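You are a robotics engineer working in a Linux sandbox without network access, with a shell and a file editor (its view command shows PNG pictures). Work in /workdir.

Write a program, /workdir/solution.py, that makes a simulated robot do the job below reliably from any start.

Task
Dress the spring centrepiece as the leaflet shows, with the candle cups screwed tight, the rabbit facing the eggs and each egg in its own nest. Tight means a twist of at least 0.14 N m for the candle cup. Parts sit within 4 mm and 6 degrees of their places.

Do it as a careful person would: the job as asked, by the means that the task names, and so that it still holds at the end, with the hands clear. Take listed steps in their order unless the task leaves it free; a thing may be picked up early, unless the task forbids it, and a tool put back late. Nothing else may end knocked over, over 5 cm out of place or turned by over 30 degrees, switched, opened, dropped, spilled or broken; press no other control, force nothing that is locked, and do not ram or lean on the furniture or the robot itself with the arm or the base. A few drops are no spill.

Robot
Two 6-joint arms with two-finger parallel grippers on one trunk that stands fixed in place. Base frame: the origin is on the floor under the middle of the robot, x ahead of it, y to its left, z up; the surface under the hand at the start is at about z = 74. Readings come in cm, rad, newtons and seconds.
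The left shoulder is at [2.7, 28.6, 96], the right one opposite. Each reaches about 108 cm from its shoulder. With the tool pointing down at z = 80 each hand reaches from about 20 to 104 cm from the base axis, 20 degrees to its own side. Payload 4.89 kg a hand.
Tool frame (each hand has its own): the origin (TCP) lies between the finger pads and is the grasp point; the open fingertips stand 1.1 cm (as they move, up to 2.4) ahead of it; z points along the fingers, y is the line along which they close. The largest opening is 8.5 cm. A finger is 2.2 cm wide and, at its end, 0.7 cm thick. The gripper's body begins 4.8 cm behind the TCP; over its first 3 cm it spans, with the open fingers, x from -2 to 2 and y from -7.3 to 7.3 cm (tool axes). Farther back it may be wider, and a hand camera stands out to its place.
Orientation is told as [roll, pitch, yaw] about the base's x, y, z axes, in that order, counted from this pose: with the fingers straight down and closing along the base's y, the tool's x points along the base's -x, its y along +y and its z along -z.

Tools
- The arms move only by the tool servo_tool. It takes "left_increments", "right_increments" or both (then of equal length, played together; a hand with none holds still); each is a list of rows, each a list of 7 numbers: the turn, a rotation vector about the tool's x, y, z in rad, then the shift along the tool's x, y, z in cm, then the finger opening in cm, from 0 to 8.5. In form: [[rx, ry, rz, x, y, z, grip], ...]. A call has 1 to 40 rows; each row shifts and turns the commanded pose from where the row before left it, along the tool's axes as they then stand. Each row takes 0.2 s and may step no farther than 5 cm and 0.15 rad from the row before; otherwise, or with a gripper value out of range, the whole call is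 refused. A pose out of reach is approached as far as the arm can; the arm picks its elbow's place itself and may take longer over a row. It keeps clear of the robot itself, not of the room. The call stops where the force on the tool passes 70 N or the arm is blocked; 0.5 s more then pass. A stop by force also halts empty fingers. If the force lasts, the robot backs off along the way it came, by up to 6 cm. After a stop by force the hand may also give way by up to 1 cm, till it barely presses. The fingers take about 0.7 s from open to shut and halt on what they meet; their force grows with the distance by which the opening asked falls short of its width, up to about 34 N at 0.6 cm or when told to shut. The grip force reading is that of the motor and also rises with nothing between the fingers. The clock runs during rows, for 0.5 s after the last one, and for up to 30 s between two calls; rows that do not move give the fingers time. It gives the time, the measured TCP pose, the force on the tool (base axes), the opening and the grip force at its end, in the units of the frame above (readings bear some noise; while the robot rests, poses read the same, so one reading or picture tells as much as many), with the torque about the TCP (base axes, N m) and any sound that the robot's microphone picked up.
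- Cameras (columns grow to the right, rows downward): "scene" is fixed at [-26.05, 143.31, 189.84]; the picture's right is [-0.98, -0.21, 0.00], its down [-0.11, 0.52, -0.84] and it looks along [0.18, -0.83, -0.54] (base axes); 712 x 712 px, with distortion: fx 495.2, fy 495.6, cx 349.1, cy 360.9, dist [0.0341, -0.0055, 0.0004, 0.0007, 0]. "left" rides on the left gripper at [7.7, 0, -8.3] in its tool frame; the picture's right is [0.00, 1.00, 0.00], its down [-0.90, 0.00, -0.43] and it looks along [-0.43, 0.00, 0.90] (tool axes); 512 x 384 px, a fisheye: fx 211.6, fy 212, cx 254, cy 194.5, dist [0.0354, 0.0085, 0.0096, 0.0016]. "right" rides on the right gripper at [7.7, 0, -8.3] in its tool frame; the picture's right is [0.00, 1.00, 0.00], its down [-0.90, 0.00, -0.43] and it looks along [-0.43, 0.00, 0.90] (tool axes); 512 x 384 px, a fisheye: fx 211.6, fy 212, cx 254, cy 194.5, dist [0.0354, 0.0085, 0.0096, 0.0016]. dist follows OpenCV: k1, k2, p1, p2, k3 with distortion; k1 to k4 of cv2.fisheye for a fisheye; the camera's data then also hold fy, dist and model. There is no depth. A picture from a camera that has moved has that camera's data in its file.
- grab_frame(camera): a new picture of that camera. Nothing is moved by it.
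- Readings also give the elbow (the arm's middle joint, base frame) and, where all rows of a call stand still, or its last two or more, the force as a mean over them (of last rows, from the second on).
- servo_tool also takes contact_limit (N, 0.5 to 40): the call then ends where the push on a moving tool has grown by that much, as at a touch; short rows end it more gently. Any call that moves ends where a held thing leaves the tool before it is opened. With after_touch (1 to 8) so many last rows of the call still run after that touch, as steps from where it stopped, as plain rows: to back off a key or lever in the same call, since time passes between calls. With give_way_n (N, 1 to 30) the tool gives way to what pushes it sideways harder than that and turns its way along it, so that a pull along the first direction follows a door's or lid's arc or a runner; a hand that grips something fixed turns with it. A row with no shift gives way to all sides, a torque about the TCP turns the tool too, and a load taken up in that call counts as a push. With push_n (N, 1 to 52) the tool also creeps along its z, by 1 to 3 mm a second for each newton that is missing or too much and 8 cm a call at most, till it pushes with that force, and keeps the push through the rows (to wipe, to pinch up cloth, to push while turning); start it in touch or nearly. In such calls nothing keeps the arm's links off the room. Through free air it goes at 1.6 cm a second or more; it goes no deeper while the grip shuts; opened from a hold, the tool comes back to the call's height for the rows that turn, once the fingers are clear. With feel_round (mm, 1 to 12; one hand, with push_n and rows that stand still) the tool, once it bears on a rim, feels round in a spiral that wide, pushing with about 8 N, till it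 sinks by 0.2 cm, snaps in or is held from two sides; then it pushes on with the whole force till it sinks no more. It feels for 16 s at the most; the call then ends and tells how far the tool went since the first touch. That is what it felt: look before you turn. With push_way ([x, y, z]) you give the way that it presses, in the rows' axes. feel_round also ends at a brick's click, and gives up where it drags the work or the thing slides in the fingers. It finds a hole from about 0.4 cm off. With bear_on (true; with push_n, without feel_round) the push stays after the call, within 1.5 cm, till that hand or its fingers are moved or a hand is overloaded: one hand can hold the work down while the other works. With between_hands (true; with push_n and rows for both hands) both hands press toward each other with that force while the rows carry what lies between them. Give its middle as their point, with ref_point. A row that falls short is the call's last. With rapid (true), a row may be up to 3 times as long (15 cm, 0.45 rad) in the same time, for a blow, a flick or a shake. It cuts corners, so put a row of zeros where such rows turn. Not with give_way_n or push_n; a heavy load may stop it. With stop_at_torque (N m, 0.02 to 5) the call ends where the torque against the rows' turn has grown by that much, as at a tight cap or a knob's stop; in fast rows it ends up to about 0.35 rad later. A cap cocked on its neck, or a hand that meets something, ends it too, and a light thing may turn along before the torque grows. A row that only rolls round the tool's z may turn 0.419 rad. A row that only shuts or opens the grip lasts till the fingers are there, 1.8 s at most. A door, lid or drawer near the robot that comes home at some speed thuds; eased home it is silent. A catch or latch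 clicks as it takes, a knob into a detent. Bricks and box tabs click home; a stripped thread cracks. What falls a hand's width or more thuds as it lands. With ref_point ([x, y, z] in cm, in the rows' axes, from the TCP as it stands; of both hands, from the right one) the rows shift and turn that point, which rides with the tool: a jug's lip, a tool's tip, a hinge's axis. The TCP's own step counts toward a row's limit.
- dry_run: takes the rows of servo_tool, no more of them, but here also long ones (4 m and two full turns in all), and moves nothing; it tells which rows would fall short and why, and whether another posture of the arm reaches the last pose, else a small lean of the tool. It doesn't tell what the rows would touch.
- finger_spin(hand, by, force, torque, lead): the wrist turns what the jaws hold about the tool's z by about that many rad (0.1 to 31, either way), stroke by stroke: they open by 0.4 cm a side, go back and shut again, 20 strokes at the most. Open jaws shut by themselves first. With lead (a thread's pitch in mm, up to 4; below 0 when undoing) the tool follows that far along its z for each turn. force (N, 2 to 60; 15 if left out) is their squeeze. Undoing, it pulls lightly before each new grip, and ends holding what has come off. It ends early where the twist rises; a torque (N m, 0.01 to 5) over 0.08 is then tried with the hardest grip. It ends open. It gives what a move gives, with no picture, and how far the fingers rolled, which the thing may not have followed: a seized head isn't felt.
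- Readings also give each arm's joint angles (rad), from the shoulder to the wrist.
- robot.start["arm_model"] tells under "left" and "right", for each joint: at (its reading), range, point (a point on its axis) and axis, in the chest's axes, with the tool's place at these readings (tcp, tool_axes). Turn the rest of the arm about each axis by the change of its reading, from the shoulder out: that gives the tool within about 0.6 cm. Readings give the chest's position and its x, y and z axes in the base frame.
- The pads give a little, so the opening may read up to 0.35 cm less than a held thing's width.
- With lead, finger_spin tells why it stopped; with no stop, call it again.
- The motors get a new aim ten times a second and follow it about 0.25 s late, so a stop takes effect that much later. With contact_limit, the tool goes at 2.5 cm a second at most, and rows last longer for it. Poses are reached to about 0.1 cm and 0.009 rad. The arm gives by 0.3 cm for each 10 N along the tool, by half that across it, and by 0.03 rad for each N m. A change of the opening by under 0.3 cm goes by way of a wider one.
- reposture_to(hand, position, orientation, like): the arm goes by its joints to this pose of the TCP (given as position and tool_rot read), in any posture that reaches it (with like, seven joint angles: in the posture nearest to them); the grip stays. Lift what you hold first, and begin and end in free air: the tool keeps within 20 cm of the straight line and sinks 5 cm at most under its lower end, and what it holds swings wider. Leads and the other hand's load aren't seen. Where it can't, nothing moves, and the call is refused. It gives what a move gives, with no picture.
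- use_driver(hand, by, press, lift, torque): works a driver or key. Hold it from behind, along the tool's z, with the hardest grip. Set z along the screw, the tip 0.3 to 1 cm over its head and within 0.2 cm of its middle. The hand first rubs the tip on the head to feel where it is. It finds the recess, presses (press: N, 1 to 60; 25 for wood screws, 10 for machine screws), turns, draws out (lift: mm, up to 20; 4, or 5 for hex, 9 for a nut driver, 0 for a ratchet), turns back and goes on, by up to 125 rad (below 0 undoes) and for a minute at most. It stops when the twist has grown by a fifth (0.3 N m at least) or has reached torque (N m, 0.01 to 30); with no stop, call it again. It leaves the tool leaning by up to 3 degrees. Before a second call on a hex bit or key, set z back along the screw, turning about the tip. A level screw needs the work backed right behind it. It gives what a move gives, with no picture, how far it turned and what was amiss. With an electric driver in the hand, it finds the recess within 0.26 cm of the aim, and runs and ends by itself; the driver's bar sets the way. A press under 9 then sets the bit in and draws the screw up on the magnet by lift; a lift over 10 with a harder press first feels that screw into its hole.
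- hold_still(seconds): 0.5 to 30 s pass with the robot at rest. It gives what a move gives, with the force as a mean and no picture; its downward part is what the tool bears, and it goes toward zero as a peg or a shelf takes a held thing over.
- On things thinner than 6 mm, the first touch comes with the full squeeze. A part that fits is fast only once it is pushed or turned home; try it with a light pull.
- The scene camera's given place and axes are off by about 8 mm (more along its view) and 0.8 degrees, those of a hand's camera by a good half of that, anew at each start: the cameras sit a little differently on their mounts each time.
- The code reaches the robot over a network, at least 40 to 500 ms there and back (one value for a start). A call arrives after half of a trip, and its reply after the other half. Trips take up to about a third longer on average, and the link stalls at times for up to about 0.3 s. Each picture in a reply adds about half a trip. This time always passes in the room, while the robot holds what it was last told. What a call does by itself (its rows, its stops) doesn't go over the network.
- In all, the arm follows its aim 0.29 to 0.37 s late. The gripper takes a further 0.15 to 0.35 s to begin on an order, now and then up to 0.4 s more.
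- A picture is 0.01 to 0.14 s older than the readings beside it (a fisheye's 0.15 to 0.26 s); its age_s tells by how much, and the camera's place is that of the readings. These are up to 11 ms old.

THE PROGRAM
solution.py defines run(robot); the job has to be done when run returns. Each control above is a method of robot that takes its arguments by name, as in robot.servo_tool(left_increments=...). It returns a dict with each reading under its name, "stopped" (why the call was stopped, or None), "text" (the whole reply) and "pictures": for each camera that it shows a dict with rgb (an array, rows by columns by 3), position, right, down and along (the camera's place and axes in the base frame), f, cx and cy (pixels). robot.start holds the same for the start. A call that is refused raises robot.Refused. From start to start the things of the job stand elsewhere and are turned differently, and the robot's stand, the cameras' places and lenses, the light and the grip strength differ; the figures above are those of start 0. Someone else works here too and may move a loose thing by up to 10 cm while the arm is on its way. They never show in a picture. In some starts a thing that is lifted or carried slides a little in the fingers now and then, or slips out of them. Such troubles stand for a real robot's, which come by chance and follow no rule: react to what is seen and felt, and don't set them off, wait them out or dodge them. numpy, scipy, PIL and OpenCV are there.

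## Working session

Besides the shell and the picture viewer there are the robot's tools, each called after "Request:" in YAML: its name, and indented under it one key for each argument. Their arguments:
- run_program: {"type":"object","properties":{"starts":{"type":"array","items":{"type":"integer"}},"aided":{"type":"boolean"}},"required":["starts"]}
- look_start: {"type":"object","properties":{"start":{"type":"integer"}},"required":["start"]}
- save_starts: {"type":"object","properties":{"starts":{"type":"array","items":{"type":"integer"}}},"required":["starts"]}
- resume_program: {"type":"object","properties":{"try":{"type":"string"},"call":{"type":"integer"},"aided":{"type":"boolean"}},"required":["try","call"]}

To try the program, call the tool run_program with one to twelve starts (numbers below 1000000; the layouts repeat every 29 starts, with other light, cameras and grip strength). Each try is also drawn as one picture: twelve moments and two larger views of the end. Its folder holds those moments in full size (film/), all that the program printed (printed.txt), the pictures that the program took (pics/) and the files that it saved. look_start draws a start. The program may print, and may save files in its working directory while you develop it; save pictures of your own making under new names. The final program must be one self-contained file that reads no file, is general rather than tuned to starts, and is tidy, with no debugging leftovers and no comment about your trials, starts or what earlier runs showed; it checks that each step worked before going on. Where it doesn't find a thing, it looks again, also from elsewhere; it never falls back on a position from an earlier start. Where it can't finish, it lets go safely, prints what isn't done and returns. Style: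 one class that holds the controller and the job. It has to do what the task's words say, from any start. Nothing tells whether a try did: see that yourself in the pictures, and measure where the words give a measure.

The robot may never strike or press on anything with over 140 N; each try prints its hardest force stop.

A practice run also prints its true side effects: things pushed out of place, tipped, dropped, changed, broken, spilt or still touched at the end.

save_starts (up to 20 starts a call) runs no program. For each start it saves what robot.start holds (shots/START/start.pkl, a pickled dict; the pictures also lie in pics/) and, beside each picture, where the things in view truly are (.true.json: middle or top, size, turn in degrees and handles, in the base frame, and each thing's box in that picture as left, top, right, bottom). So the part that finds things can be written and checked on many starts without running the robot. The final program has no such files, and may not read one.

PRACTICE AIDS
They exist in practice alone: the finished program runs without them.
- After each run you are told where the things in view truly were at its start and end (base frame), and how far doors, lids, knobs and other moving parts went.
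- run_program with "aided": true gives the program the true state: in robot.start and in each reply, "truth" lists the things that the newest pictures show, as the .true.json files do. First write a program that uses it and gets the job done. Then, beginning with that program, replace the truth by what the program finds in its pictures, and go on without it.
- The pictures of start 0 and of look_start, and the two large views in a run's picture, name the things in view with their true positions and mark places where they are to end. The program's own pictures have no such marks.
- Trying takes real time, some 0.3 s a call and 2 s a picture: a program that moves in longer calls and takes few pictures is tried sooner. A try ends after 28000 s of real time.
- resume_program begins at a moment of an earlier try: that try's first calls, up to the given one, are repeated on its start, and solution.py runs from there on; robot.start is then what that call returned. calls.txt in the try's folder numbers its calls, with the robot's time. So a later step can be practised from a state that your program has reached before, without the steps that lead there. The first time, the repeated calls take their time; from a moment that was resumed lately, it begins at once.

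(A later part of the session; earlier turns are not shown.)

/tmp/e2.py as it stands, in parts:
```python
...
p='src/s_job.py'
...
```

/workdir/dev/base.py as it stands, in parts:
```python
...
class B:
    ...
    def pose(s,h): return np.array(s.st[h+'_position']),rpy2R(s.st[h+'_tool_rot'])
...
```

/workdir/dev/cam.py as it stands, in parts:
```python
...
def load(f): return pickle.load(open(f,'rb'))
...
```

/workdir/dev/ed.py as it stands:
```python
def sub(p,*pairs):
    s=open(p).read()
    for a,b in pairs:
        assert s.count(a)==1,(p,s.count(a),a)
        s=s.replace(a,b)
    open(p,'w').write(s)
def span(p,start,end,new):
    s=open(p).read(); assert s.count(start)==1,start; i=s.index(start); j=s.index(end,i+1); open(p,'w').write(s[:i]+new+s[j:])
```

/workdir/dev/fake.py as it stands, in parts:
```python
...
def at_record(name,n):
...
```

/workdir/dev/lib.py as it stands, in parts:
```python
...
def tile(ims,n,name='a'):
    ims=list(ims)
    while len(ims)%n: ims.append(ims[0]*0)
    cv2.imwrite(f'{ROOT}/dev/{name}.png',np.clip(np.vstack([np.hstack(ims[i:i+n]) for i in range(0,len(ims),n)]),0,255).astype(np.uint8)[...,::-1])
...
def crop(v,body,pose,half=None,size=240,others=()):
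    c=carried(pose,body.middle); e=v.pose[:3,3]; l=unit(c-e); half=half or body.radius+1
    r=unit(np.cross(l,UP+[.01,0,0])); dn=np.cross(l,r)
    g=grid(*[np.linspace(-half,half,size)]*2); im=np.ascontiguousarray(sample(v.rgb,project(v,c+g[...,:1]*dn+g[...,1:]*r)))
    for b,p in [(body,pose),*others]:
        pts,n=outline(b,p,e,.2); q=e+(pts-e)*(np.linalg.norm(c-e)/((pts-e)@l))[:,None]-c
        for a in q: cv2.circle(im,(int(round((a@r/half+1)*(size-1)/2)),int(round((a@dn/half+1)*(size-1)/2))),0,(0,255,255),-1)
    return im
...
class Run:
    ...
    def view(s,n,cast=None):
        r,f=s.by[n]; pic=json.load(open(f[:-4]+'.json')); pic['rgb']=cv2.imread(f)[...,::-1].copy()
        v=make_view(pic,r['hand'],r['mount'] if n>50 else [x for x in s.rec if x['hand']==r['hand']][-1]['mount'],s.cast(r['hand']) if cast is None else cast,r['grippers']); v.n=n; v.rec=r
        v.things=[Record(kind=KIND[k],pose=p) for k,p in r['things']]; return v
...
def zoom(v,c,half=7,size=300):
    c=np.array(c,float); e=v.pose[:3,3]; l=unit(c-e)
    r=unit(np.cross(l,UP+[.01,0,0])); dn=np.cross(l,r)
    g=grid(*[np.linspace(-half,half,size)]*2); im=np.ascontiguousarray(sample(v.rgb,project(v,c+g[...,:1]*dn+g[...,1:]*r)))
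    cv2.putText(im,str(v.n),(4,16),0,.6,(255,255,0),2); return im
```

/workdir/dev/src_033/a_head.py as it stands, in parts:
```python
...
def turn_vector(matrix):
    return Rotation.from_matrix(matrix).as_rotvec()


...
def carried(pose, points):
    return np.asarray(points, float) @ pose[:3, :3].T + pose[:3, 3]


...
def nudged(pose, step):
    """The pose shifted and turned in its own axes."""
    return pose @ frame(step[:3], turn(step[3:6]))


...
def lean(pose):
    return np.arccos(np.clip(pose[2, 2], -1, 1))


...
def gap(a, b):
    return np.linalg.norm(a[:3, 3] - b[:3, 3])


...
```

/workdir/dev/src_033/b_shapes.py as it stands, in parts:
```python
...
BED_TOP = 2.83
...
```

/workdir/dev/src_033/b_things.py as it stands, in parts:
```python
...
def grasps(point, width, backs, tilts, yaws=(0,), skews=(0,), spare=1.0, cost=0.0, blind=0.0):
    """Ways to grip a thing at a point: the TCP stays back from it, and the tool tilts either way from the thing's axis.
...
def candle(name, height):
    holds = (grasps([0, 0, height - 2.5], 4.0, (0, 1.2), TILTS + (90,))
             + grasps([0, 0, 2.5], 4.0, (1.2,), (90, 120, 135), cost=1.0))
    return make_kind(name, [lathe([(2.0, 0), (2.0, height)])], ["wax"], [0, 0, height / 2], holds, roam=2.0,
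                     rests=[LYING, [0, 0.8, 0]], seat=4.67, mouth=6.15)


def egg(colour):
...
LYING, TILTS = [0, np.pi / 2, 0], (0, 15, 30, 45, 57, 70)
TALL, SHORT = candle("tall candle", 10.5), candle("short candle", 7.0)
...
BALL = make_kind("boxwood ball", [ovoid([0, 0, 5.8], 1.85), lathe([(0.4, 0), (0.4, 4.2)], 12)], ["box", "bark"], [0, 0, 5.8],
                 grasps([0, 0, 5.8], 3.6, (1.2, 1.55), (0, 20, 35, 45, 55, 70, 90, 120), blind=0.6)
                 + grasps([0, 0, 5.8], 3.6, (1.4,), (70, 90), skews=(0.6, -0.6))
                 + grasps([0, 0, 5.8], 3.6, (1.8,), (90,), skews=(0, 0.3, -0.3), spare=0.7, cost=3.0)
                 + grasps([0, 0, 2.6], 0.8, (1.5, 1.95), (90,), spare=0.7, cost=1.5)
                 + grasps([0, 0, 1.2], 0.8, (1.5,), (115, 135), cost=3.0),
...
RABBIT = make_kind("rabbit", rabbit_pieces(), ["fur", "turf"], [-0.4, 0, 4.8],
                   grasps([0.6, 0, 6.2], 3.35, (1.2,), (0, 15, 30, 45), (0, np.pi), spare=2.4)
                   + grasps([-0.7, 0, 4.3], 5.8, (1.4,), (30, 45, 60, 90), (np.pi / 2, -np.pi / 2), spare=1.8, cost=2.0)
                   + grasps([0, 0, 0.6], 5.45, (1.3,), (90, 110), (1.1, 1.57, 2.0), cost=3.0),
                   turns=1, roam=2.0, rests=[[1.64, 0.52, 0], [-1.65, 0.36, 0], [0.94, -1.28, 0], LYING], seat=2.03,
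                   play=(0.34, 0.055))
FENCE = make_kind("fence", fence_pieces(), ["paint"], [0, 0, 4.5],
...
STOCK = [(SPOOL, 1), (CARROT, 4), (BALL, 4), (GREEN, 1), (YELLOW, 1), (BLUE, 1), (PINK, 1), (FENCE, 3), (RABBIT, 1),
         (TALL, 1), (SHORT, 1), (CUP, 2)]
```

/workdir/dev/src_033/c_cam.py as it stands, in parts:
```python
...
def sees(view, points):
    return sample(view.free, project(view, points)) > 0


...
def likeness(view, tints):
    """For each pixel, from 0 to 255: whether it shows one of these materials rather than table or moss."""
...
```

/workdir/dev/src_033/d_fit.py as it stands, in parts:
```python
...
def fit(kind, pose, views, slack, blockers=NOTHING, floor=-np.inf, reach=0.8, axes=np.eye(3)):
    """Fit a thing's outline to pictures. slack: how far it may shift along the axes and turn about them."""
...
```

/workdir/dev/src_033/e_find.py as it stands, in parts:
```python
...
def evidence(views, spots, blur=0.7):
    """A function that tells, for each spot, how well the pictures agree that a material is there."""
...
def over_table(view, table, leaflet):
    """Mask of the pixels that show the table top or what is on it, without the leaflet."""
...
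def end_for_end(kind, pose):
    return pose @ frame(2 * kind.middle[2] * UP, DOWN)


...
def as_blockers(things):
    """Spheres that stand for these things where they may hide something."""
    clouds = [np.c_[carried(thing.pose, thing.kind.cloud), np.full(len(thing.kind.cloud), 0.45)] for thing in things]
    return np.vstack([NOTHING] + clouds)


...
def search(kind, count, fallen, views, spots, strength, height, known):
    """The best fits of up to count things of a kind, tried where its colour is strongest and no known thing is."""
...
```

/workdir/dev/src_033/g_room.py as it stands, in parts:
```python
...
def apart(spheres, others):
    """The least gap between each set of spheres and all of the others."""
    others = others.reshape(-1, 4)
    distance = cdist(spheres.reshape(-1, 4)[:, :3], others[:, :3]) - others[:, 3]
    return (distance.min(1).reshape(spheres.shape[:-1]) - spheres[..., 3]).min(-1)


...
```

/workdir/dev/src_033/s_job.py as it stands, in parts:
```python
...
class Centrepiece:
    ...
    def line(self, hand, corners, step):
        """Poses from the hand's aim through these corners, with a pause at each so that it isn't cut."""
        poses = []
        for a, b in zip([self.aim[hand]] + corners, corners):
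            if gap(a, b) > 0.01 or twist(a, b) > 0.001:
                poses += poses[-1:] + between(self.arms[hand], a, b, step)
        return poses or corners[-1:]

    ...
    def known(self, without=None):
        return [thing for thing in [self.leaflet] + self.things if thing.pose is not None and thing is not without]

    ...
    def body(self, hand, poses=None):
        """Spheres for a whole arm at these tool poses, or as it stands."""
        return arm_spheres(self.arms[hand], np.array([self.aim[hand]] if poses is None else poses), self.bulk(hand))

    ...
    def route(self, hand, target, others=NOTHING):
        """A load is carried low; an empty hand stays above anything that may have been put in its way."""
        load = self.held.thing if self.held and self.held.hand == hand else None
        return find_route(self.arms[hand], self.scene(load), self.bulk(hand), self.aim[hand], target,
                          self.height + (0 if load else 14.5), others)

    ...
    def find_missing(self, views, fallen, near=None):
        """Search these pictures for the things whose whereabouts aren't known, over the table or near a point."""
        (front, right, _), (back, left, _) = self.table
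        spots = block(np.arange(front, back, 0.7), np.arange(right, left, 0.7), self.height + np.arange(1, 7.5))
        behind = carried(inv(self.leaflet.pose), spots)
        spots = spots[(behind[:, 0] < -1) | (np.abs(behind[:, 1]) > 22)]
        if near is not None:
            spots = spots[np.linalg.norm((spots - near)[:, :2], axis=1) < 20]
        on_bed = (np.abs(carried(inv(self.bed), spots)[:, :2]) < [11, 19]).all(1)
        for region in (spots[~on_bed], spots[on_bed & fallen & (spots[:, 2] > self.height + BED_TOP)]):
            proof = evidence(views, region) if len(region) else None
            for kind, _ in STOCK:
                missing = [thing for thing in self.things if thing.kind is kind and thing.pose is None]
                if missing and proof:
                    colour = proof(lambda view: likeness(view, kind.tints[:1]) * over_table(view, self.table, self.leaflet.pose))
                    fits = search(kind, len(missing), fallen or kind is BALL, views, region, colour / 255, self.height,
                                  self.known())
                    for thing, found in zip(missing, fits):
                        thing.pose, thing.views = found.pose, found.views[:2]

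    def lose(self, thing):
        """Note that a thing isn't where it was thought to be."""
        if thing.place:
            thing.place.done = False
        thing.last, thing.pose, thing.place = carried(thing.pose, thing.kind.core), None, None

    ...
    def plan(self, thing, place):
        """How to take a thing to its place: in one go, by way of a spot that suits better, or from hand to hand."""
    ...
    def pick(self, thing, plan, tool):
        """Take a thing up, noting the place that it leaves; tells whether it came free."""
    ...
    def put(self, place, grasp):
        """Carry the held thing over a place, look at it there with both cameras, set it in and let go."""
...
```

```bash
cd /workdir && cat dev/lib.py | head -60; cat dev/fake.py; python - <<'E'
import pickle,numpy as np
np.set_printoptions(precision=1,suppress=True)
r=pickle.load(open('runs/035_start205/records.pkl','rb'))
x=[q for q in r if q['n']==353][0]; print(x['table']); print([(n,p[:3,3]) for n,p in x['things'] if 'egg' in n or 'ball' in n])
E
```

```text
import pickle,glob,os,sys,time
ROOT='/workdir'
for f in sorted(glob.glob(ROOT+'/src/[a-r]_*.py')): exec(compile(open(f).read(),f,'exec'))
np.set_printoptions(precision=2,suppress=True,linewidth=170)
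def dataset(s):
    return pickle.load(open(sorted(glob.glob(f'{ROOT}/runs/0[01][0-9]_start{s}/data.pkl'))[-1],'rb'))
def truth(d):
    T={}
    for e in d:
        t=e['truth']; t=t['things'] if isinstance(t,dict) else t
        for x in t or []: T[(x['name'],tuple(x['centre']))]=x
    return list(T.values())
def calibrated(s):
    f=f'{ROOT}/dev/cache/cal{s}.pkl'; d=dataset(s)
    if not os.path.exists(f):
        os.makedirs(ROOT+'/dev/cache',exist_ok=True)
        tb=[t for t in truth(d) if 'bed' in t['name']][0]
        bed0=frame([*tb['centre'][:2],74],yawed(np.radians(tb['yaw']+90)))
        vs=[make_view(e['pic'],e['hand'],e['mount'],{e['hand']:(e['tool'],e['width'])}) for e in d]
        m0={e['hand']:e['mount'] for e in d}
        rs=[find_rings(v,bed0,1.5,0.036) for v in vs]
        def un(p): return {h:nudged(m0[h],p[6*i:6*i+6]) for i,h in enumerate(HANDS)},frame(bed0[:3,3]+[p[12],p[13],0],bed0[:3,:3]@yawed(p[14]))
        def res(p):
            m,bed=un(p); e=[]
            for v,r in zip(vs,rs):
                v.pose=v.tool@m[v.hand]
                if len(r.numbers)>3: e.append(ring_errors(v,r,bed))
            return np.concatenate(e)
        pickle.dump(un(least_squares(res,np.zeros(15),loss='soft_l1',f_scale=.3).x),open(f,'wb'))
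    m,bed=pickle.load(open(f,'rb'))
    vs=[make_view(e['pic'],e['hand'],m[e['hand']],{e['hand']:(e['tool'],e['width'])}) for e in d]
    for v,e in zip(vs,d): v.tag=e['tag']
    return vs,bed,truth(d),m
def tile(ims,n,name='a'):
    ims=list(ims)
    while len(ims)%n: ims.append(ims[0]*0)
    cv2.imwrite(f'{ROOT}/dev/{name}.png',np.clip(np.vstack([np.hstack(ims[i:i+n]) for i in range(0,len(ims),n)]),0,255).astype(np.uint8)[...,::-1])
STAND=[2,2,1e-3,1e-3,1e-3,1.]; FREE=[2,2,2,.5,.5,.5]
def crop(v,body,pose,half=None,size=240,others=()):
    c=carried(pose,body.middle); e=v.pose[:3,3]; l=unit(c-e); half=half or body.radius+1
    r=unit(np.cross(l,UP+[.01,0,0])); dn=np.cross(l,r)
    g=grid(*[np.linspace(-half,half,size)]*2); im=np.ascontiguousarray(sample(v.rgb,project(v,c+g[...,:1]*dn+g[...,1:]*r)))
    for b,p in [(body,pose),*others]:
        pts,n=outline(b,p,e,.2); q=e+(pts-e)*(np.linalg.norm(c-e)/((pts-e)@l))[:,None]-c
        for a in q: cv2.circle(im,(int(round((a@r/half+1)*(size-1)/2)),int(round((a@dn/half+1)*(size-1)/2))),0,(0,255,255),-1)
    return im
def nearest(vs,p,n=4):
    ok=[v for v in vs if sample(v.free,project(v,np.array([p]*2)))[0]>.99]
    return sorted(ok,key=lambda v:np.linalg.norm(v.pose[:3,3]-p))[:n]
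def xviews(run,s):
    m,bed=pickle.load(open(f'{ROOT}/dev/cache/cal{s}.pkl','rb')); d=pickle.load(open(f'{ROOT}/runs/{run}_start{s}/x.pkl','rb'))
    vs=[make_view(e['pic'],e['hand'],m[e['hand']],{e['hand']:(e['tool'],e['width'])}) for e in d]
    for v,e in zip(vs,d): v.tag=e['tag']; v.tools=e['tools']; v.truth=e['truth']
    return vs,bed
KIND={k.name:k for k in [CARROT,BALL,GREEN,YELLOW,BLUE,PINK,FENCE,RABBIT,TALL,SHORT,SPOOL,CUP,LEAFLET]}
def world(s):
    w=pickle.load(open(f'{ROOT}/dev/cache/world{s}.pkl','rb')); w['things']=[Record(kind=KIND[n],pose=p) for n,p in w['things']]; return w
import json

class Run:
exec(open('/workdir/dev/lib.py').read()); exec(open('/workdir/src/s_job.py').read())
def offline(s):
    class Rb: Refused=ValueError; start=pickle.load(open(f'/workdir/shots/{s}/start.pkl','rb'))
    return Centrepiece(Rb)
def at_record(name,n):
    R=Run(name); s=int(name.split('start')[1])%29; c=offline(s); v=R.view(n); r=v.rec
    c.bed=r['bed']; c.height=c.bed[2,3]; c.table=r.get('table') or world(s)['table']
    c.mounts={h:[x for x in R.rec if x['hand']==h][-1]['mount'] for h in HANDS}
    for t in v.things:
        if t.kind is LEAFLET: c.leaflet.pose=t.pose
        else: [o for o in c.things if o.kind is t.kind and o.pose is None][0].pose=t.pose
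    first=[x for x in R.rec if x['n']>50][0]
    c.solids=furniture(c.table)+racks([Record(kind=KIND[k],pose=p) for k,p in first['things']],c.height)
    for h,(T,w) in r['grippers'].items(): c.aim[h]=T; c.grip[h]=w; c.reading[h+'_position']=T[:3,3]; c.reading[h+'_tool_rot']=Rotation.from_matrix(T[:3,:3]@DOWN).as_euler('xyz'); c.reading[h+'_width']=w
    if r['held']:
        _,_,h,t=min((np.linalg.norm(carried(t.pose,t.kind.core)-T[:3,3]),id(t),h,t) for t in c.known() if t.kind.name==r['held'] for h,(T,w) in r['grippers'].items())
        c.held=Record(hand=h,thing=t,pose=inv(c.aim[h])@t.pose,width=r['grippers'][h][1],opening=r['grippers'][h][1]+1)
    return c
(array([ 37.5, -67. ,  74. ]), array([99.5, 53. , 74. ]))
[('boxwood ball', array([ 64.2, -21.9,  75. ])), ('boxwood ball', array([ 73.8, -26. ,  75.8])), ('boxwood ball', array([ 48.9, -46.1,  75.5])), ('boxwood ball', array([64.3,  7.9, 75. ])), ('green egg', array([45.1,  0.5, 74. ])), ('yellow egg', array([ 45.7, -30.1,  74. ])), ('blue egg', array([ 54.2, -46.2,  74. ])), ('pink egg', array([ 43.5, -10.5,  74. ]))]
```

```bash
cd /workdir && sed -n 60,100p dev/lib.py; python - <<'E'
exec(open('dev/lib.py').read())
R=Run('035_start205')
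ns=[r['n'] for r in R.rec if 334<r['n']<366]; print(ns)
ims=[]
for n in ns:
    im=R.view(n).rgb.copy(); cv2.putText(im,str(n),(4,20),0,.7,(255,255,0),2); ims.append(im)
tile(ims,3)
E
```

```text
class Run:
    def __init__(s,name):
        s.casts={}; s.dir=f'{ROOT}/runs/{name}'; s.rec=pickle.load(open(s.dir+'/records.pkl','rb'))
        fs=[f for f in sorted(glob.glob(s.dir+'/pics/*.png'),key=lambda f:int(os.path.basename(f).split('_')[0])) if not os.path.basename(f).startswith('000')]
        fs=fs[len(fs)-len(s.rec):]
        s.by={r['n']:(r,f) for r,f in zip(s.rec,fs)}
    def cast(s,hand):
        if hand not in s.casts:
            c=np.zeros(3)
            for _ in range(2): c=np.median([s.view(r['n'],c).cast for r in s.rec[:16] if r['hand']==hand],0)
            s.casts[hand]=c
        return s.casts[hand]
    def view(s,n,cast=None):
        r,f=s.by[n]; pic=json.load(open(f[:-4]+'.json')); pic['rgb']=cv2.imread(f)[...,::-1].copy()
        v=make_view(pic,r['hand'],r['mount'] if n>50 else [x for x in s.rec if x['hand']==r['hand']][-1]['mount'],s.cast(r['hand']) if cast is None else cast,r['grippers']); v.n=n; v.rec=r
        v.things=[Record(kind=KIND[k],pose=p) for k,p in r['things']]; return v
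    def show(s,ns,cols=3,scale=1,name='a'):
        ims=[]
        for n in ns:
            im=cv2.resize(s.view(n).rgb,None,fx=scale,fy=scale); cv2.putText(im,str(n),(4,16),0,.6,(255,255,0),2); ims.append(im)
        tile(ims,cols,name)
def zoom(v,c,half=7,size=300):
    c=np.array(c,float); e=v.pose[:3,3]; l=unit(c-e)
    r=unit(np.cross(l,UP+[.01,0,0])); dn=np.cross(l,r)
    g=grid(*[np.linspace(-half,half,size)]*2); im=np.ascontiguousarray(sample(v.rgb,project(v,c+g[...,:1]*dn+g[...,1:]*r)))
    cv2.putText(im,str(v.n),(4,16),0,.6,(255,255,0),2); return im
[336, 343, 344, 349, 350, 353, 356, 359, 362, 365]
```

View /workdir/dev/a.png

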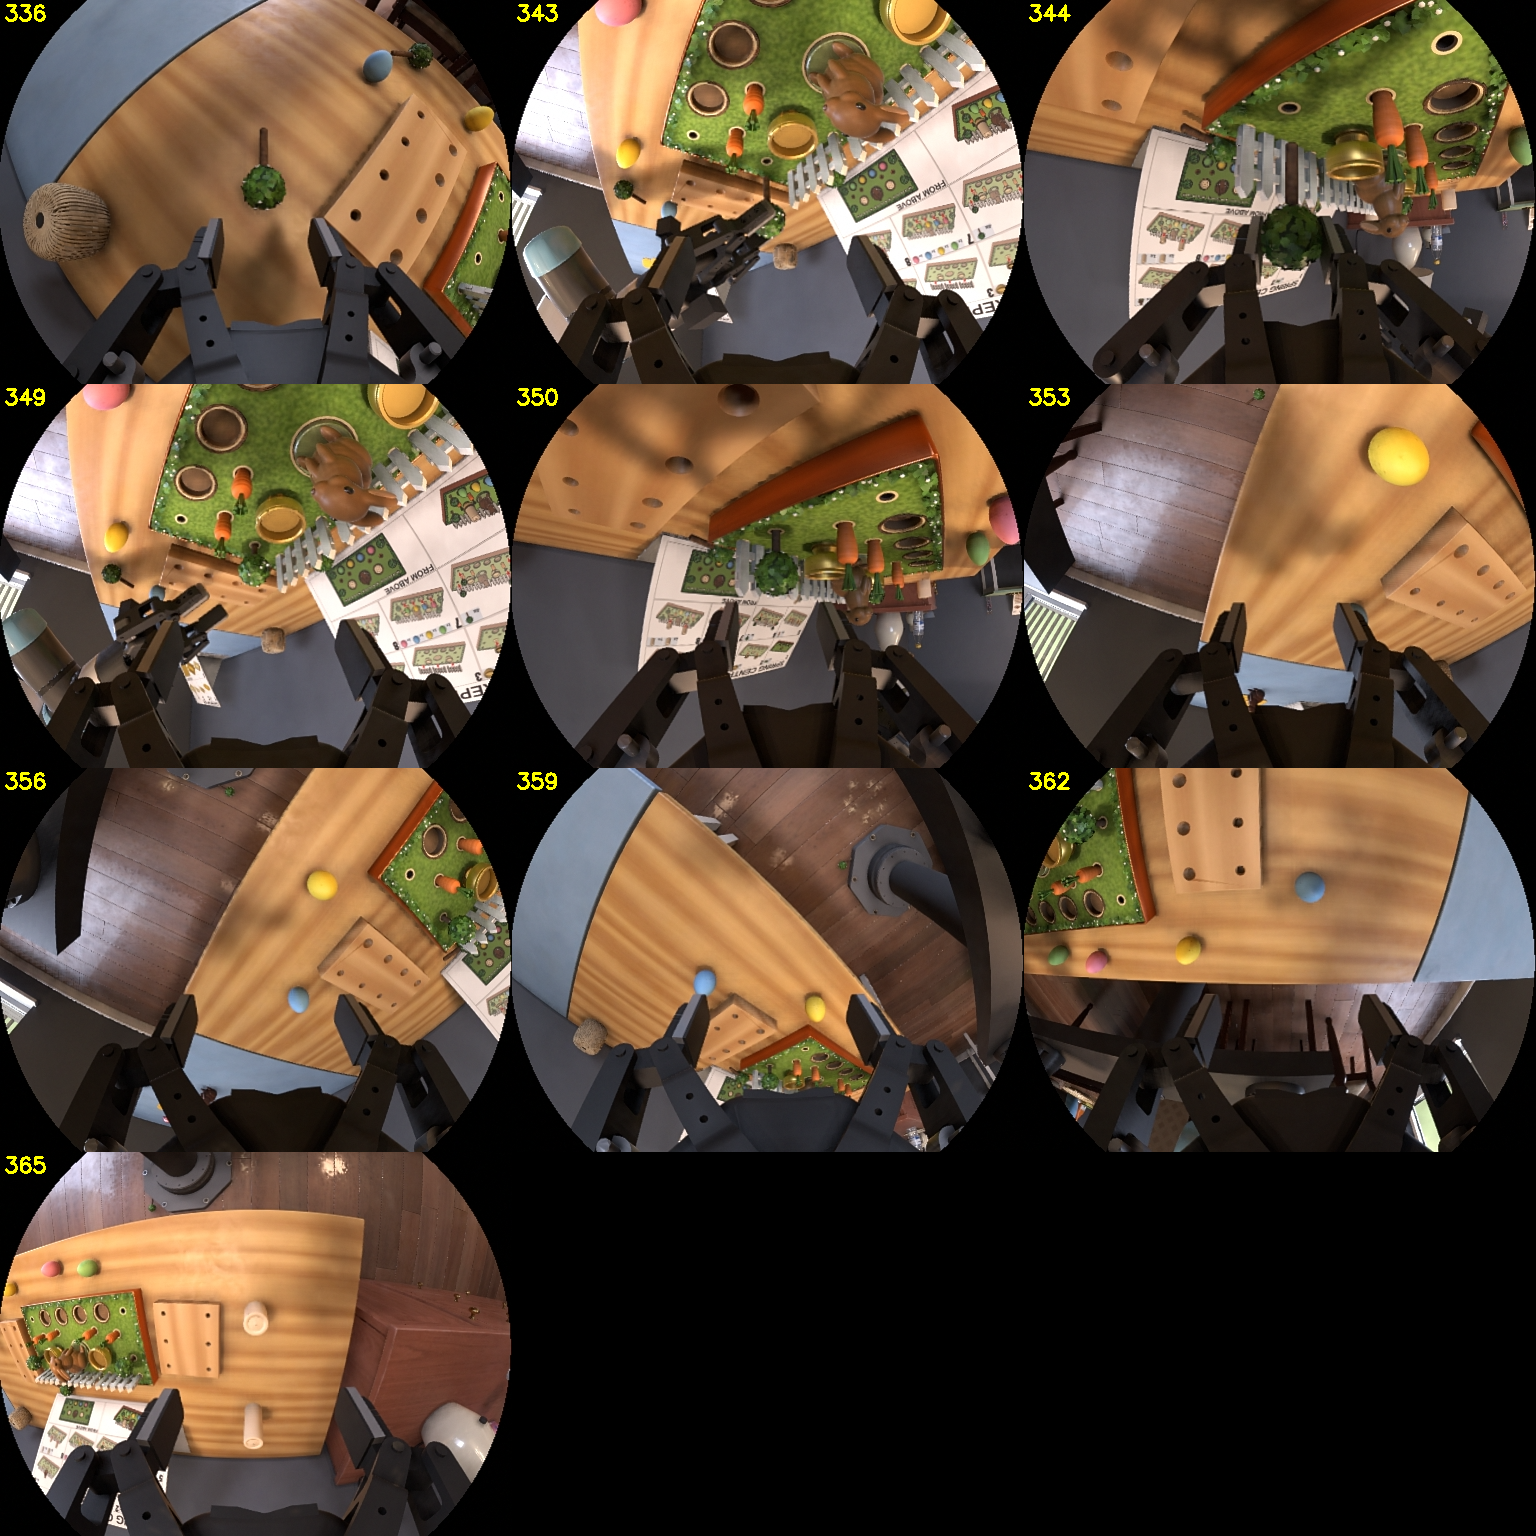

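```bash
cd /workdir && python - <<'E'
exec(open('dev/fake.py').read())
R=Run('035_start205')
p=[p for n,p in R.view(350).rec['things'] if 'ball' in n and abs(p[0,3]-48.9)<.5][0]
print('core',carried(p,BALL.core))
for r in R.rec:
    if r['n']>350: break
    v=R.view(r['n'])
    if not sees(v,carried(p,BALL.core)[None]).all() or np.linalg.norm(v.pose[:3,3]-p[:3,3])>60: continue
    f=fit(BALL,p,[v],[2,2,.01,.01,.01,.5],reach=1.2)
    if f.shown>.6: print(r['n'],'%.2f'%f.score,carried(f.pose,BALL.core))
c=at_record('035_start205',350)
t=[t for t in c.things if t.pose is not None and gap(t.pose,p)<.1][0]
tgt=R.view(353).rec['aim']['right']; c.grip['right']=5.6
cor=c.route('right',tgt); ps=c.line('right',cor,3.5)
sp=c.body('right',ps); cl=np.c_[carried(p,BALL.cloud),np.zeros(len(BALL.cloud))]
print([x[:3,3] for x in cor]); print(apart(sp,cl))
E
```

```text
core [ 44.22 -42.73  75.79]
27 0.91 [ 44.2  -42.75  75.79]
33 0.80 [ 44.2  -42.67  75.79]
37 0.79 [ 44.23 -42.76  75.79]
43 0.77 [ 44.29 -42.63  75.79]
73 0.69 [ 44.24 -42.81  75.79]
91 0.61 [ 44.18 -42.79  75.79]
200 0.76 [ 44.32 -42.64  75.79]
249 0.79 [ 44.18 -42.74  75.79]
267 0.79 [ 44.3  -42.69  75.79]
308 0.74 [ 44.2  -42.78  75.79]
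314 0.72 [ 44.21 -42.77  75.79]
318 0.78 [ 44.14 -42.76  75.79]
336 0.52 [ 44.79 -42.51  75.79]
343 0.65 [ 44.17 -42.82  75.79]
349 0.70 [ 44.17 -42.84  75.79]
[array([ 59.55, -26.59,  88.5 ]), array([ 43.13, -39.42,  88.5 ]), array([ 43.13, -39.42,  83.59])]
[10.28 10.28 10.31 10.47 10.78 11.21 11.74 12.35 13.   13.67 14.36 14.32 13.59 12.91 12.25 11.65 11.12 10.64 10.22  9.89  9.64  9.46  9.36  9.33  9.33  9.39  9.5   9.66
  9.6   9.6   7.41  5.35]
```

```bash
cd /workdir && for s in 214 218 208; do echo == $s; grep -A14 "DROP.*\(short candle\|tall candle\)" runs/035_start$s/log.txt | cut -c1-170; grep -A8 "DROP rabbit" runs/035_start$s/log.txt | cut -c1-170; done
```

```text
== 214
[659 1507] DROP tall candle [69.86 15.37 86.76] rel bed [-1.28 13.   12.74]
[660 1511]   lose tall candle [73.62 10.34 82.67]
[660 1511] TROUBLE fill RuntimeError('the tall candle slipped out of the fingers')
[671 1527] SEARCH boxwood ball [73.64 10.31 77.03] None
[671 1527] SEARCH tall candle [73.64 10.31 77.03] (array([67.62, 24.34, 76.08]), 88)
[678 1548]   lose tall candle [62.43 25.04 75.88]
[678 1548] TROUBLE fill LookupError('no grasp takes the tall candle to its place')
[688 1562] SEARCH boxwood ball [67.62 24.34 77.03] None
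[688 1562] SEARCH tall candle [67.62 24.34 77.03] (array([67.69, 24.26, 76.08]), 89)
[695 1585]   lose tall candle [62.48 24.93 76.01]
[695 1585] TROUBLE fill LookupError('no grasp takes the tall candle to its place')
[695 1585] REVIEW
[717 1618]   inspect carrot True 0.67/3.4 [-0.06  0.05 -0.  ] [-2.6  0.2  0. ]
[717 1618]   inspect carrot True 0.70/3.4 [-0.07  0.01  0.05] [ 0.2 -1.3  0. ]
[717 1618]   inspect carrot True 0.61/3.4 [-0.01 -0.04  0.02] [1.  0.4 0. ]
[162 481] DROP rabbit [59.66 36.95 88.17] rel bed [-10.79  34.89  14.14]
[163 487]   lose rabbit [73.64  2.54 79.55]
[163 487] TROUBLE fill RuntimeError('the rabbit slipped out of the fingers')
[173 503] SEARCH rabbit [74.05  2.55 77.03] None
[197 572] SEARCH rabbit None (array([59.01, 37.56, 78.83]), 0)
[197 572] PLAN rabbit [58.64 37.42 74.03] lean 0 left RELAY [-13.45  43.03   0.  ] cost 10.3 tilt 30 30 room 0.9 2.0 cpu 56
[200 581]   lose tall candle [58.17 33.88 74.02]
[209 599] SEARCH tall candle [58.17 33.88 77.03] (array([57.26, 32.71, 79.27]), 0)
[209 599]   NEIGHBOUR moved
== 218
[555 1408] DROP short candle [ 70.12 -12.19  86.69] rel bed [ 0.84 -3.83 12.7 ]
[556 1411]   lose short candle [ 71.81 -16.06  82.78]
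[556 1411] TROUBLE fill RuntimeError('the short candle slipped out of the fingers')
[566 1432] SEARCH short candle [ 71.8  -16.06  76.99] (array([85.44,  0.37, 77.62]), 87)
[566 1432]   lose short candle [85.45 -3.13 77.41]
[566 1432] TROUBLE fill LookupError('no grasp takes the short candle to its place')
[575 1448] SEARCH short candle [85.44  0.37 76.99] (array([66.55, -8.47, 78.93]), 88)
[581 1469] PLAN short candle [ 66.49 -11.97  78.79] lean 88 right  [ 2.4  -7.8   4.67] cost 31.3 tilt 18 70 room -0.4 0.6 cpu 210
[584 1480]   near 0.79 [-0.04 -0.02 -0.14] [-1.3  0.   0.6] 
[585 1484]    servo_tool right {'contact_limit': 6} stopped in row 12 (right hand): the force on the tool changed by as much as was asked; the commanded pose now lies on 
[586 1486] TROUBLE fill RuntimeError('the fingers missed the short candle')
[592 1500] PLAN short candle [ 66.48 -11.99  78.74] lean 89 right  [ 2.4  -7.8   4.67] cost 33.2 tilt 19 70 room -0.4 0.5 cpu 214
[595 1510]   near 0.56 [-0.21  0.03  0.11] [ 1.2 -0.   0.1] 
[596 1514]    servo_tool right {'contact_limit': 6} stopped in row 14 (right hand): the force on the tool changed by as much as was asked; the commanded pose now lies on 
[597 1516] TROUBLE fill RuntimeError('the fingers missed the short candle')
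[224 630] DROP rabbit [70.74 -6.53 85.1 ] rel bed [ 1.63  1.8  11.11]
[225 633]   lose rabbit [71.38 -8.28 79.41]
[225 633] TROUBLE fill RuntimeError('the rabbit slipped out of the fingers')
[236 653] SEARCH rabbit [71.78 -8.26 76.99] None
[261 720] SEARCH rabbit None (array([73.21, -6.92, 79.81]), 99)
[261 720]   lose rabbit [77.92 -7.85 80.14]
[261 720] TROUBLE fill LookupError('no grasp takes the rabbit to its place')
[271 768] SEARCH rabbit [73.21 -6.92 76.99] (array([73.23, -7.43, 77.31]), 86)
[271 768]   lose rabbit [ 69.44 -10.31  76.56]
== 208
[205 575] DROP rabbit [ 78.43 -13.63  84.99] rel bed [ 2.01 -0.05 11.02]
[206 579]   lose rabbit [ 78.51 -13.62  79.41]
[206 579] TROUBLE fill RuntimeError('the rabbit slipped out of the fingers')
[216 594] SEARCH rabbit [ 78.92 -13.6   76.98] None
[240 662] SEARCH rabbit None (array([ 79.76, -15.31,  77.94]), 98)
[240 662]   lose rabbit [ 76.62 -11.81  78.97]
[240 662] TROUBLE fill LookupError('no grasp takes the rabbit to its place')
[250 713] SEARCH rabbit [ 79.76 -15.31  76.98] None
[275 780] SEARCH rabbit None (array([ 81.35, -16.07,  79.76]), 89)
```

```bash
cd /workdir && python - <<'E'
exec(open('dev/lib.py').read())
ims=[]
for s,last,c in [(214,671,[67.6,24.3,76]),(218,566,[66.5,-8.5,78]),(218,236,[73,-7,79]),(208,216,[79,-14.5,79])]:
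    R=Run(f'035_start{s}')
    for n in [r['n'] for r in R.rec if r['n']<=last][-3:]: ims.append(zoom(R.view(n),c,12,320))
tile(ims,6)
E
```

```text
(no output)
```

View /workdir/dev/a.png

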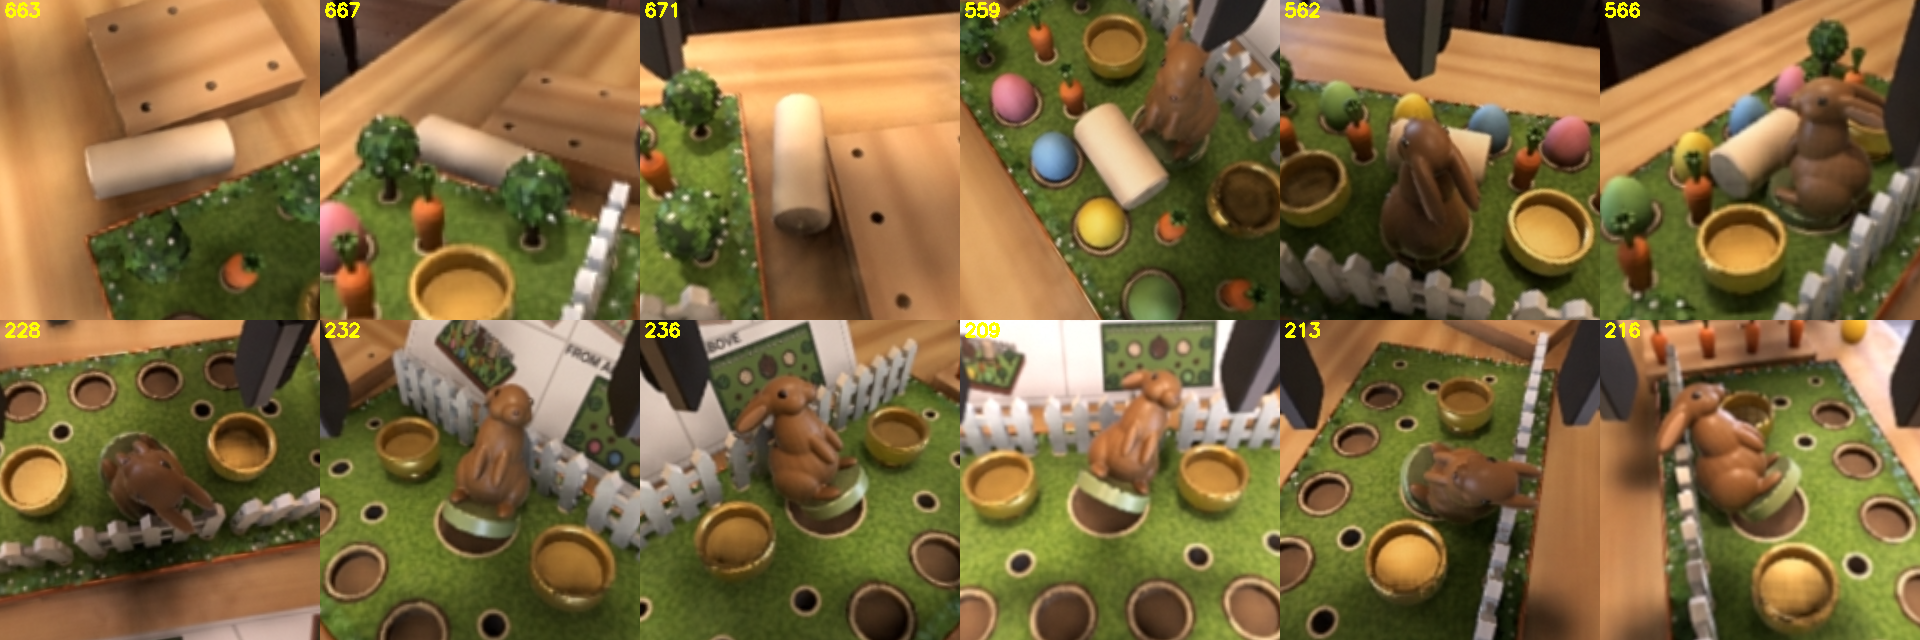

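```bash
cd /workdir && python - <<'E'
exec(open('dev/ed.py').read())
sub('src/b_things.py',
("""             + grasps([0, 0, 2.5], 4.0, (1.2,), (90, 120, 135), cost=1.0))
""","""             + grasps([0, 0, 2.5], 4.0, (1.2,), (90, 120, 135), cost=1.0)
             + [hold for z in (1.0, height / 2, height - 1.0) for hold in grasps([0, 0, z], 4.0, (1.6,), (90,), cost=3.0)])
    if height < 7.5:
        holds += grasps([0, 0, height / 2], height, (1.8,), (90,), skews=(np.pi / 2,), cost=4.0)
"""),
("""turns=1, roam=2.0, rests=[[1.64, 0.52, 0], [-1.65, 0.36, 0], [0.94, -1.28, 0], LYING], seat=2.03,
                   play=(0.34, 0.055))""","""turns=1, roam=2.0, rests=[[1.64, 0.52, 0], [-1.65, 0.36, 0], [0.94, -1.28, 0], LYING, [0, -0.55, 0]],
                   seat=2.03, play=(0.34, 0.055))"""))
E
cat > dev/t_rec.py <<'E'
exec(open('/workdir/dev/fake.py').read())
def case(run,last,kind,near):
    R=Run(run); c=at_record(run,last)
    for pl in c.places:
        for t in c.things:
            if t.kind is pl.kind and t.pose is not None and gap(t.pose,c.bed@pl.pose)<.6: t.place=pl; pl.done=True
    vs=[R.view(n) for n in [r['n'] for r in R.rec if r['n']<=last][-3:]]
    t=[t for t in c.things if t.kind is kind and t.pose is None][0]
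    c.things=[o for o in c.things if o.pose is not None or o is t]
    t0=time.time(); c.find_missing(vs,True,np.array(near)); print(run,kind.name,'%.1fs'%(time.time()-t0),None if t.pose is None else (carried(t.pose,kind.core),np.degrees(lean(t.pose))))
    if t.pose is None: return
    ims.extend(crop(v,kind,t.pose) for v in vs)
    pl=[p for p in c.places if p.kind is kind and not p.done][0]
    for pose in [t.pose]+([end_for_end(kind,t.pose)] if kind.tints==['wax'] else []):
        t.pose=pose
        try:
            p=c.plan(t,pl); print('  plan',p.hand,p.hold.point,p.hold.width,'relay' if p.place is not pl else '','cost %.1f room %.1f %.1f'%(p.cost,p.pick.room,p.put.room))
        except LookupError as e: print(' ',e)
ims=[]
if __name__=='__main__':
    case('035_start214',671,TALL,[73.64,10.31,77]); case('035_start218',566,SHORT,[71.8,-16,77]); case('035_start218',575,SHORT,[85.4,.37,77]); case('035_start218',236,RABBIT,[71.8,-8.3,77]); case('035_start208',216,RABBIT,[78.9,-13.6,77])
    tile(ims,6)
E
python dev/t_rec.py
```

```text
035_start214 tall candle 0.6s (array([67.63, 24.34, 76.09]), np.float64(92.23682538215262))
  plan left [0, 0, 9.5] 4.0 relay cost 14.1 room 1.8 2.0
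  plan left [0, 0, 1.0] 4.0 relay cost 14.0 room 1.8 2.0
035_start218 short candle 2.1s (array([85.44,  0.37, 77.62]), np.float64(86.57014584665558))
  plan right [0, 0, 3.5] 7.0 relay cost 21.8 room 0.4 2.0
  plan right [0, 0, 3.5] 7.0 relay cost 21.7 room 0.4 2.0
035_start218 short candle 2.6s (array([66.55, -8.47, 78.93]), np.float64(87.61274953932795))
  plan right [0, 0, 3.5] 7.0 relay cost 21.3 room 0.4 2.0
  plan right [0, 0, 3.5] 7.0 relay cost 21.3 room 0.4 2.0
035_start218 rabbit 30.6s (array([73.94, -7.83, 81.35]), np.float64(34.84963568272618))
  plan right [0.6, 0, 6.2] 3.35  cost 3.5 room 0.4 2.0
035_start208 rabbit 39.5s None
```

View /workdir/dev/a.png

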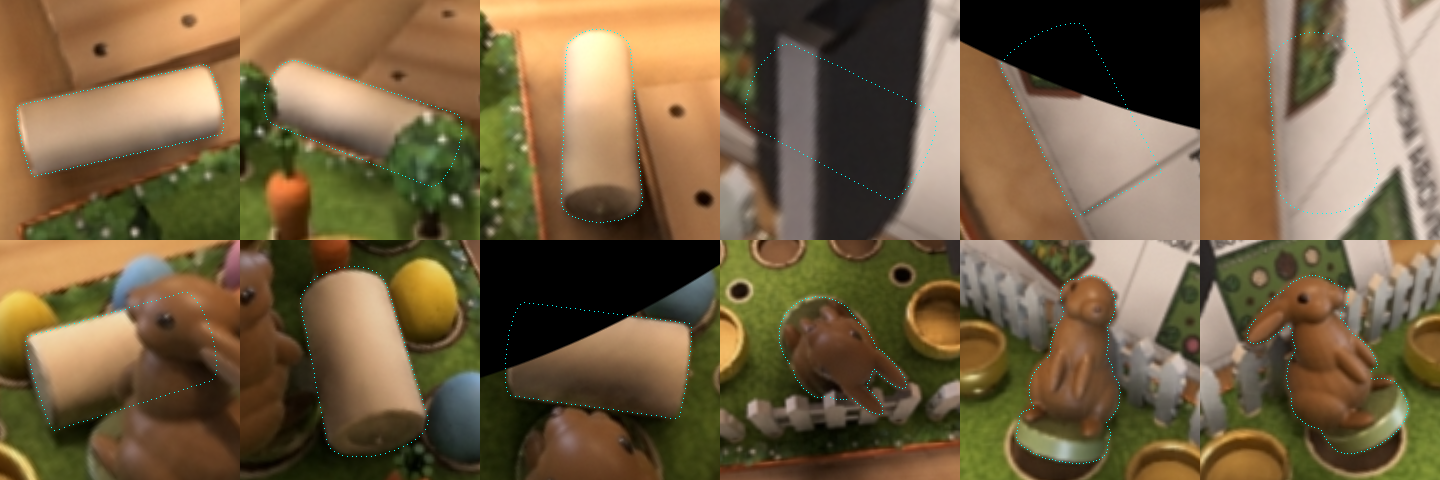

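```bash
cd /workdir && python - <<'E'
exec(open('dev/ed.py').read())
span('src/s_job.py',"        for region in (spots[~on_bed], spots[on_bed & fallen","    def lose(self, thing):",
'''        regions = (spots[~on_bed], spots[on_bed & fallen & (spots[:, 2] > self.height + BED_TOP)])
        proofs = [(region, evidence(views, region)) for region in regions if len(region)]
        for kind, _ in STOCK:
            missing, fits = [thing for thing in self.things if thing.kind is kind and thing.pose is None], []
            for region, proof in proofs:
                if sum(found.score > 0.68 for found in fits) < len(missing):
                    colour = proof(lambda view: likeness(view, kind.tints[:1]) * over_table(view, self.table, self.leaflet.pose))
                    fits += search(kind, len(missing), fallen or kind is BALL, views, region, colour / 255, self.height,
                                   self.known())
            for thing, found in zip(missing, sorted(fits, key=lambda found: -found.score)):
                thing.pose, thing.views = found.pose, found.views[:2]

''')
E
cat dev/ed.py; grep -n -A24 "def find_missing" src/s_job.py
cat > dev/t_x.py <<'E'
__name__='x'
exec(open('/workdir/dev/t_rec.py').read())
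_r=recognise
def recognise(kind,spot,*a):
    f=_r(kind,spot,*a); print('   try',spot,'%.2f %.1f'%(f.score,f.shown),carried(f.pose,kind.core),round(np.degrees(lean(f.pose)))); return f
case('035_start208',216,RABBIT,[78.9,-13.6,77])
R=Run('035_start208'); c=at_record('035_start208',216); vs=[R.view(n) for n in (209,213,216)]
g=c.bed@c.places[5].pose; bl=as_blockers(c.known())
fs=[fit(RABBIT,nudged(g,[x,y,z,r,p,0]),vs,[2,2,2,.3,.3,.5],bl,reach=1.2) for x in(0,-1) for y in (0,) for z in (1,2) for r in(-.3,0,.3) for p in(-.5,-.7)]
f=max(fs,key=lambda f:f.merit); print(f.score,carried(f.pose,RABBIT.core),turn_vector((inv(g)@f.pose)[:3,:3]),carried(f.pose,RABBIT.corners)[:,2].min())
E
python dev/t_x.py
```

```text
def sub(p,*pairs):
    s=open(p).read()
    for a,b in pairs:
        assert s.count(a)==1,(p,s.count(a),a)
        s=s.replace(a,b)
    open(p,'w').write(s)
def span(p,start,end,new):
    s=open(p).read(); assert s.count(start)==1,start; i=s.index(start); j=s.index(end,i+1); open(p,'w').write(s[:i]+new+s[j:])
213:    def find_missing(self, views, fallen, near=None):
214-        """Search these pictures for the things whose whereabouts aren't known, over the table or near a point."""
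215-        (front, right, _), (back, left, _) = self.table
216-        spots = block(np.arange(front, back, 0.7), np.arange(right, left, 0.7), self.height + np.arange(1, 7.5))
217-        behind = carried(inv(self.leaflet.pose), spots)
218-        spots = spots[(behind[:, 0] < -1) | (np.abs(behind[:, 1]) > 22)]
219-        if near is not None:
220-            spots = spots[np.linalg.norm((spots - near)[:, :2], axis=1) < 20]
221-        on_bed = (np.abs(carried(inv(self.bed), spots)[:, :2]) < [11, 19]).all(1)
222-        regions = (spots[~on_bed], spots[on_bed & fallen & (spots[:, 2] > self.height + BED_TOP)])
223-        proofs = [(region, evidence(views, region)) for region in regions if len(region)]
224-        for kind, _ in STOCK:
225-            missing, fits = [thing for thing in self.things if thing.kind is kind and thing.pose is None], []
226-            for region, proof in proofs:
227-                if sum(found.score > 0.68 for found in fits) < len(missing):
228-                    colour = proof(lambda view: likeness(view, kind.tints[:1]) * over_table(view, self.table, self.leaflet.pose))
229-                    fits += search(kind, len(missing), fallen or kind is BALL, views, region, colour / 255, self.height,
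230-                                   self.known())
231-            for thing, found in zip(missing, sorted(fits, key=lambda found: -found.score)):
232-                thing.pose, thing.views = found.pose, found.views[:2]
233-
234-    def lose(self, thing):
235-        """Note that a thing isn't where it was thought to be."""
236-        if thing.place:
237-            thing.place.done = False
   try [ 78.4  -33.5   80.98] 0.33 2.7 [ 79.65 -32.85  78.79] 93
   try [ 73.5  -32.8   79.98] 0.35 2.9 [ 74.7  -32.51  79.02] 91
   try [ 87.5  -27.9   75.98] 0.00 0.0 [ 87.5  -27.9   75.98] 0
   try [88.2   0.1  75.98] 0.31 1.8 [90.65 -2.28 77.34] 97
   try [ 90.3  -17.4   74.98] 0.00 0.0 [ 90.3  -17.4   74.98] 0
   try [ 87.5  -23.7   80.98] 0.34 1.8 [ 89.7  -24.03  79.79] 90
   try [ 87.5  -30.7   74.98] 0.00 0.0 [ 87.5  -30.7   74.98] 0
   try [ 88.9  -19.5   75.98] 0.32 2.0 [ 89.41 -20.58  76.88] 99
   try [78.4   5.7  79.98] 0.00 0.0 [78.4   5.7  79.98] 0
   try [ 84.   -32.8   77.98] 0.32 2.1 [ 82.39 -34.45  77.23] 102
   try [ 65.1  -13.2   80.98] 0.00 0.0 [ 65.1  -13.2   80.98] 0
   try [ 81.2  -32.8   79.98] 0.35 2.4 [ 80.47 -34.13  77.2 ] 102
   try [ 88.9  -25.8   77.98] 0.39 2.1 [ 90.87 -24.33  78.94] 90
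   try [88.2   2.9  75.98] 0.00 0.0 [88.2   2.9  75.98] 0
   try [83.3   5.7  77.98] 0.00 0.0 [83.3   5.7  77.98] 0
   try [ 81.9  -14.6   80.98] 0.46 2.4 [ 81.35 -14.47  77.96] 88
   try [ 79.8  -13.2   80.98] 0.46 2.9 [ 81.24 -15.45  81.8 ] 37
   try [86.8   0.8  79.98] 0.34 0.9 [86.49 -1.57 79.22] 31
   try [ 86.1  -28.6   80.98] 0.00 0.0 [ 86.1  -28.6   80.98] 0
   try [ 79.8  -16.    80.98] 0.48 2.4 [ 81.13 -13.66  77.96] 91
   try [ 72.1  -32.1   78.98] 0.32 2.8 [ 70.8  -32.22  78.09] 98
   try [ 86.1  -23.7   80.98] 0.42 2.2 [ 83.69 -21.92  80.33] 31
   try [ 85.4  -32.1   78.98] 0.31 2.1 [ 83.75 -33.28  78.92] 91
   try [ 69.3  -10.4   76.98] 0.00 0.0 [ 69.3  -10.4   76.98] 0
   try [86.8   3.6  78.98] 0.00 0.0 [86.8   3.6  78.98] 0
   try [ 77.7  -32.1   78.98] 0.32 2.9 [ 76.11 -33.27  78.03] 94
   try [ 74.9  -32.1   80.98] 0.36 2.9 [ 74.59 -32.52  79.13] 88
   try [86.8  -2.   79.98] 0.36 1.2 [89.25  0.05 79.23] 91
   try [79.1   5.   79.98] 0.00 0.0 [79.1   5.   79.98] 0
   try [ 69.3  -16.    76.98] 0.32 2.9 [ 69.81 -15.51  78.08] 98
035_start208 rabbit 38.3s None
0.45099791034609116 [ 81.4  -15.19  81.8 ] [-0.3  -0.55  0.05] 76.51652178732239
```

```bash
cd /workdir && cat > dev/t_x.py <<'E'
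__name__='x'
exec(open('/workdir/dev/t_rec.py').read())
R=Run('035_start208'); c=at_record('035_start208',216); vs=[R.view(n) for n in (209,213,216)]
g=c.bed@c.places[5].pose; bl=as_blockers(c.known())
fs=[fit(RABBIT,nudged(g,[x,y,z,r,p,w]),vs,[2,2,2,.3,.3,.5],bl,reach=1.2) for x in(0,-1) for y in (0,1) for z in (1,2) for r in(-.3,0,.3) for p in(-.5,-.7) for w in (0,.3)]
fs.sort(key=lambda f:-f.merit)
for f in fs[:3]:
    print(f.score,f.merit,carried(f.pose,RABBIT.core),turn_vector((inv(g)@f.pose)[:3,:3]),carried(f.pose,RABBIT.corners)[:,2].min())
f=fs[0]
for _ in range(3): f=fit(RABBIT,f.pose,vs,[2,2,2,.3,.3,.5],bl,reach=.8); print(f.score,f.merit)
ims=[crop(v,RABBIT,f.pose,size=400) for v in vs]
for v in vs:
    w=Record(**vars(v)); w.rgb=np.dstack([likeness(v,RABBIT.tints)]*3); ims.append(crop(w,RABBIT,f.pose,size=400))
tile(ims,3)
E
python dev/t_x.py
```

```text
0.6152177656407398 92.42146527442915 [ 81.3  -15.8   81.13] [-0.43 -0.61  0.03] 75.97717587870918
0.6134623443083908 91.02964780366176 [ 81.38 -15.74  81.08] [-0.42 -0.68  0.04] 76.01142915352996
0.5075362524326303 61.85326362372555 [ 81.36 -15.67  81.1 ] [-0.4  -0.55  0.34] 75.82074987579988
0.6650721588972739 110.14308977736226
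0.6658696026716298 109.76994009794016
0.685489903255836 115.89208098153034
```

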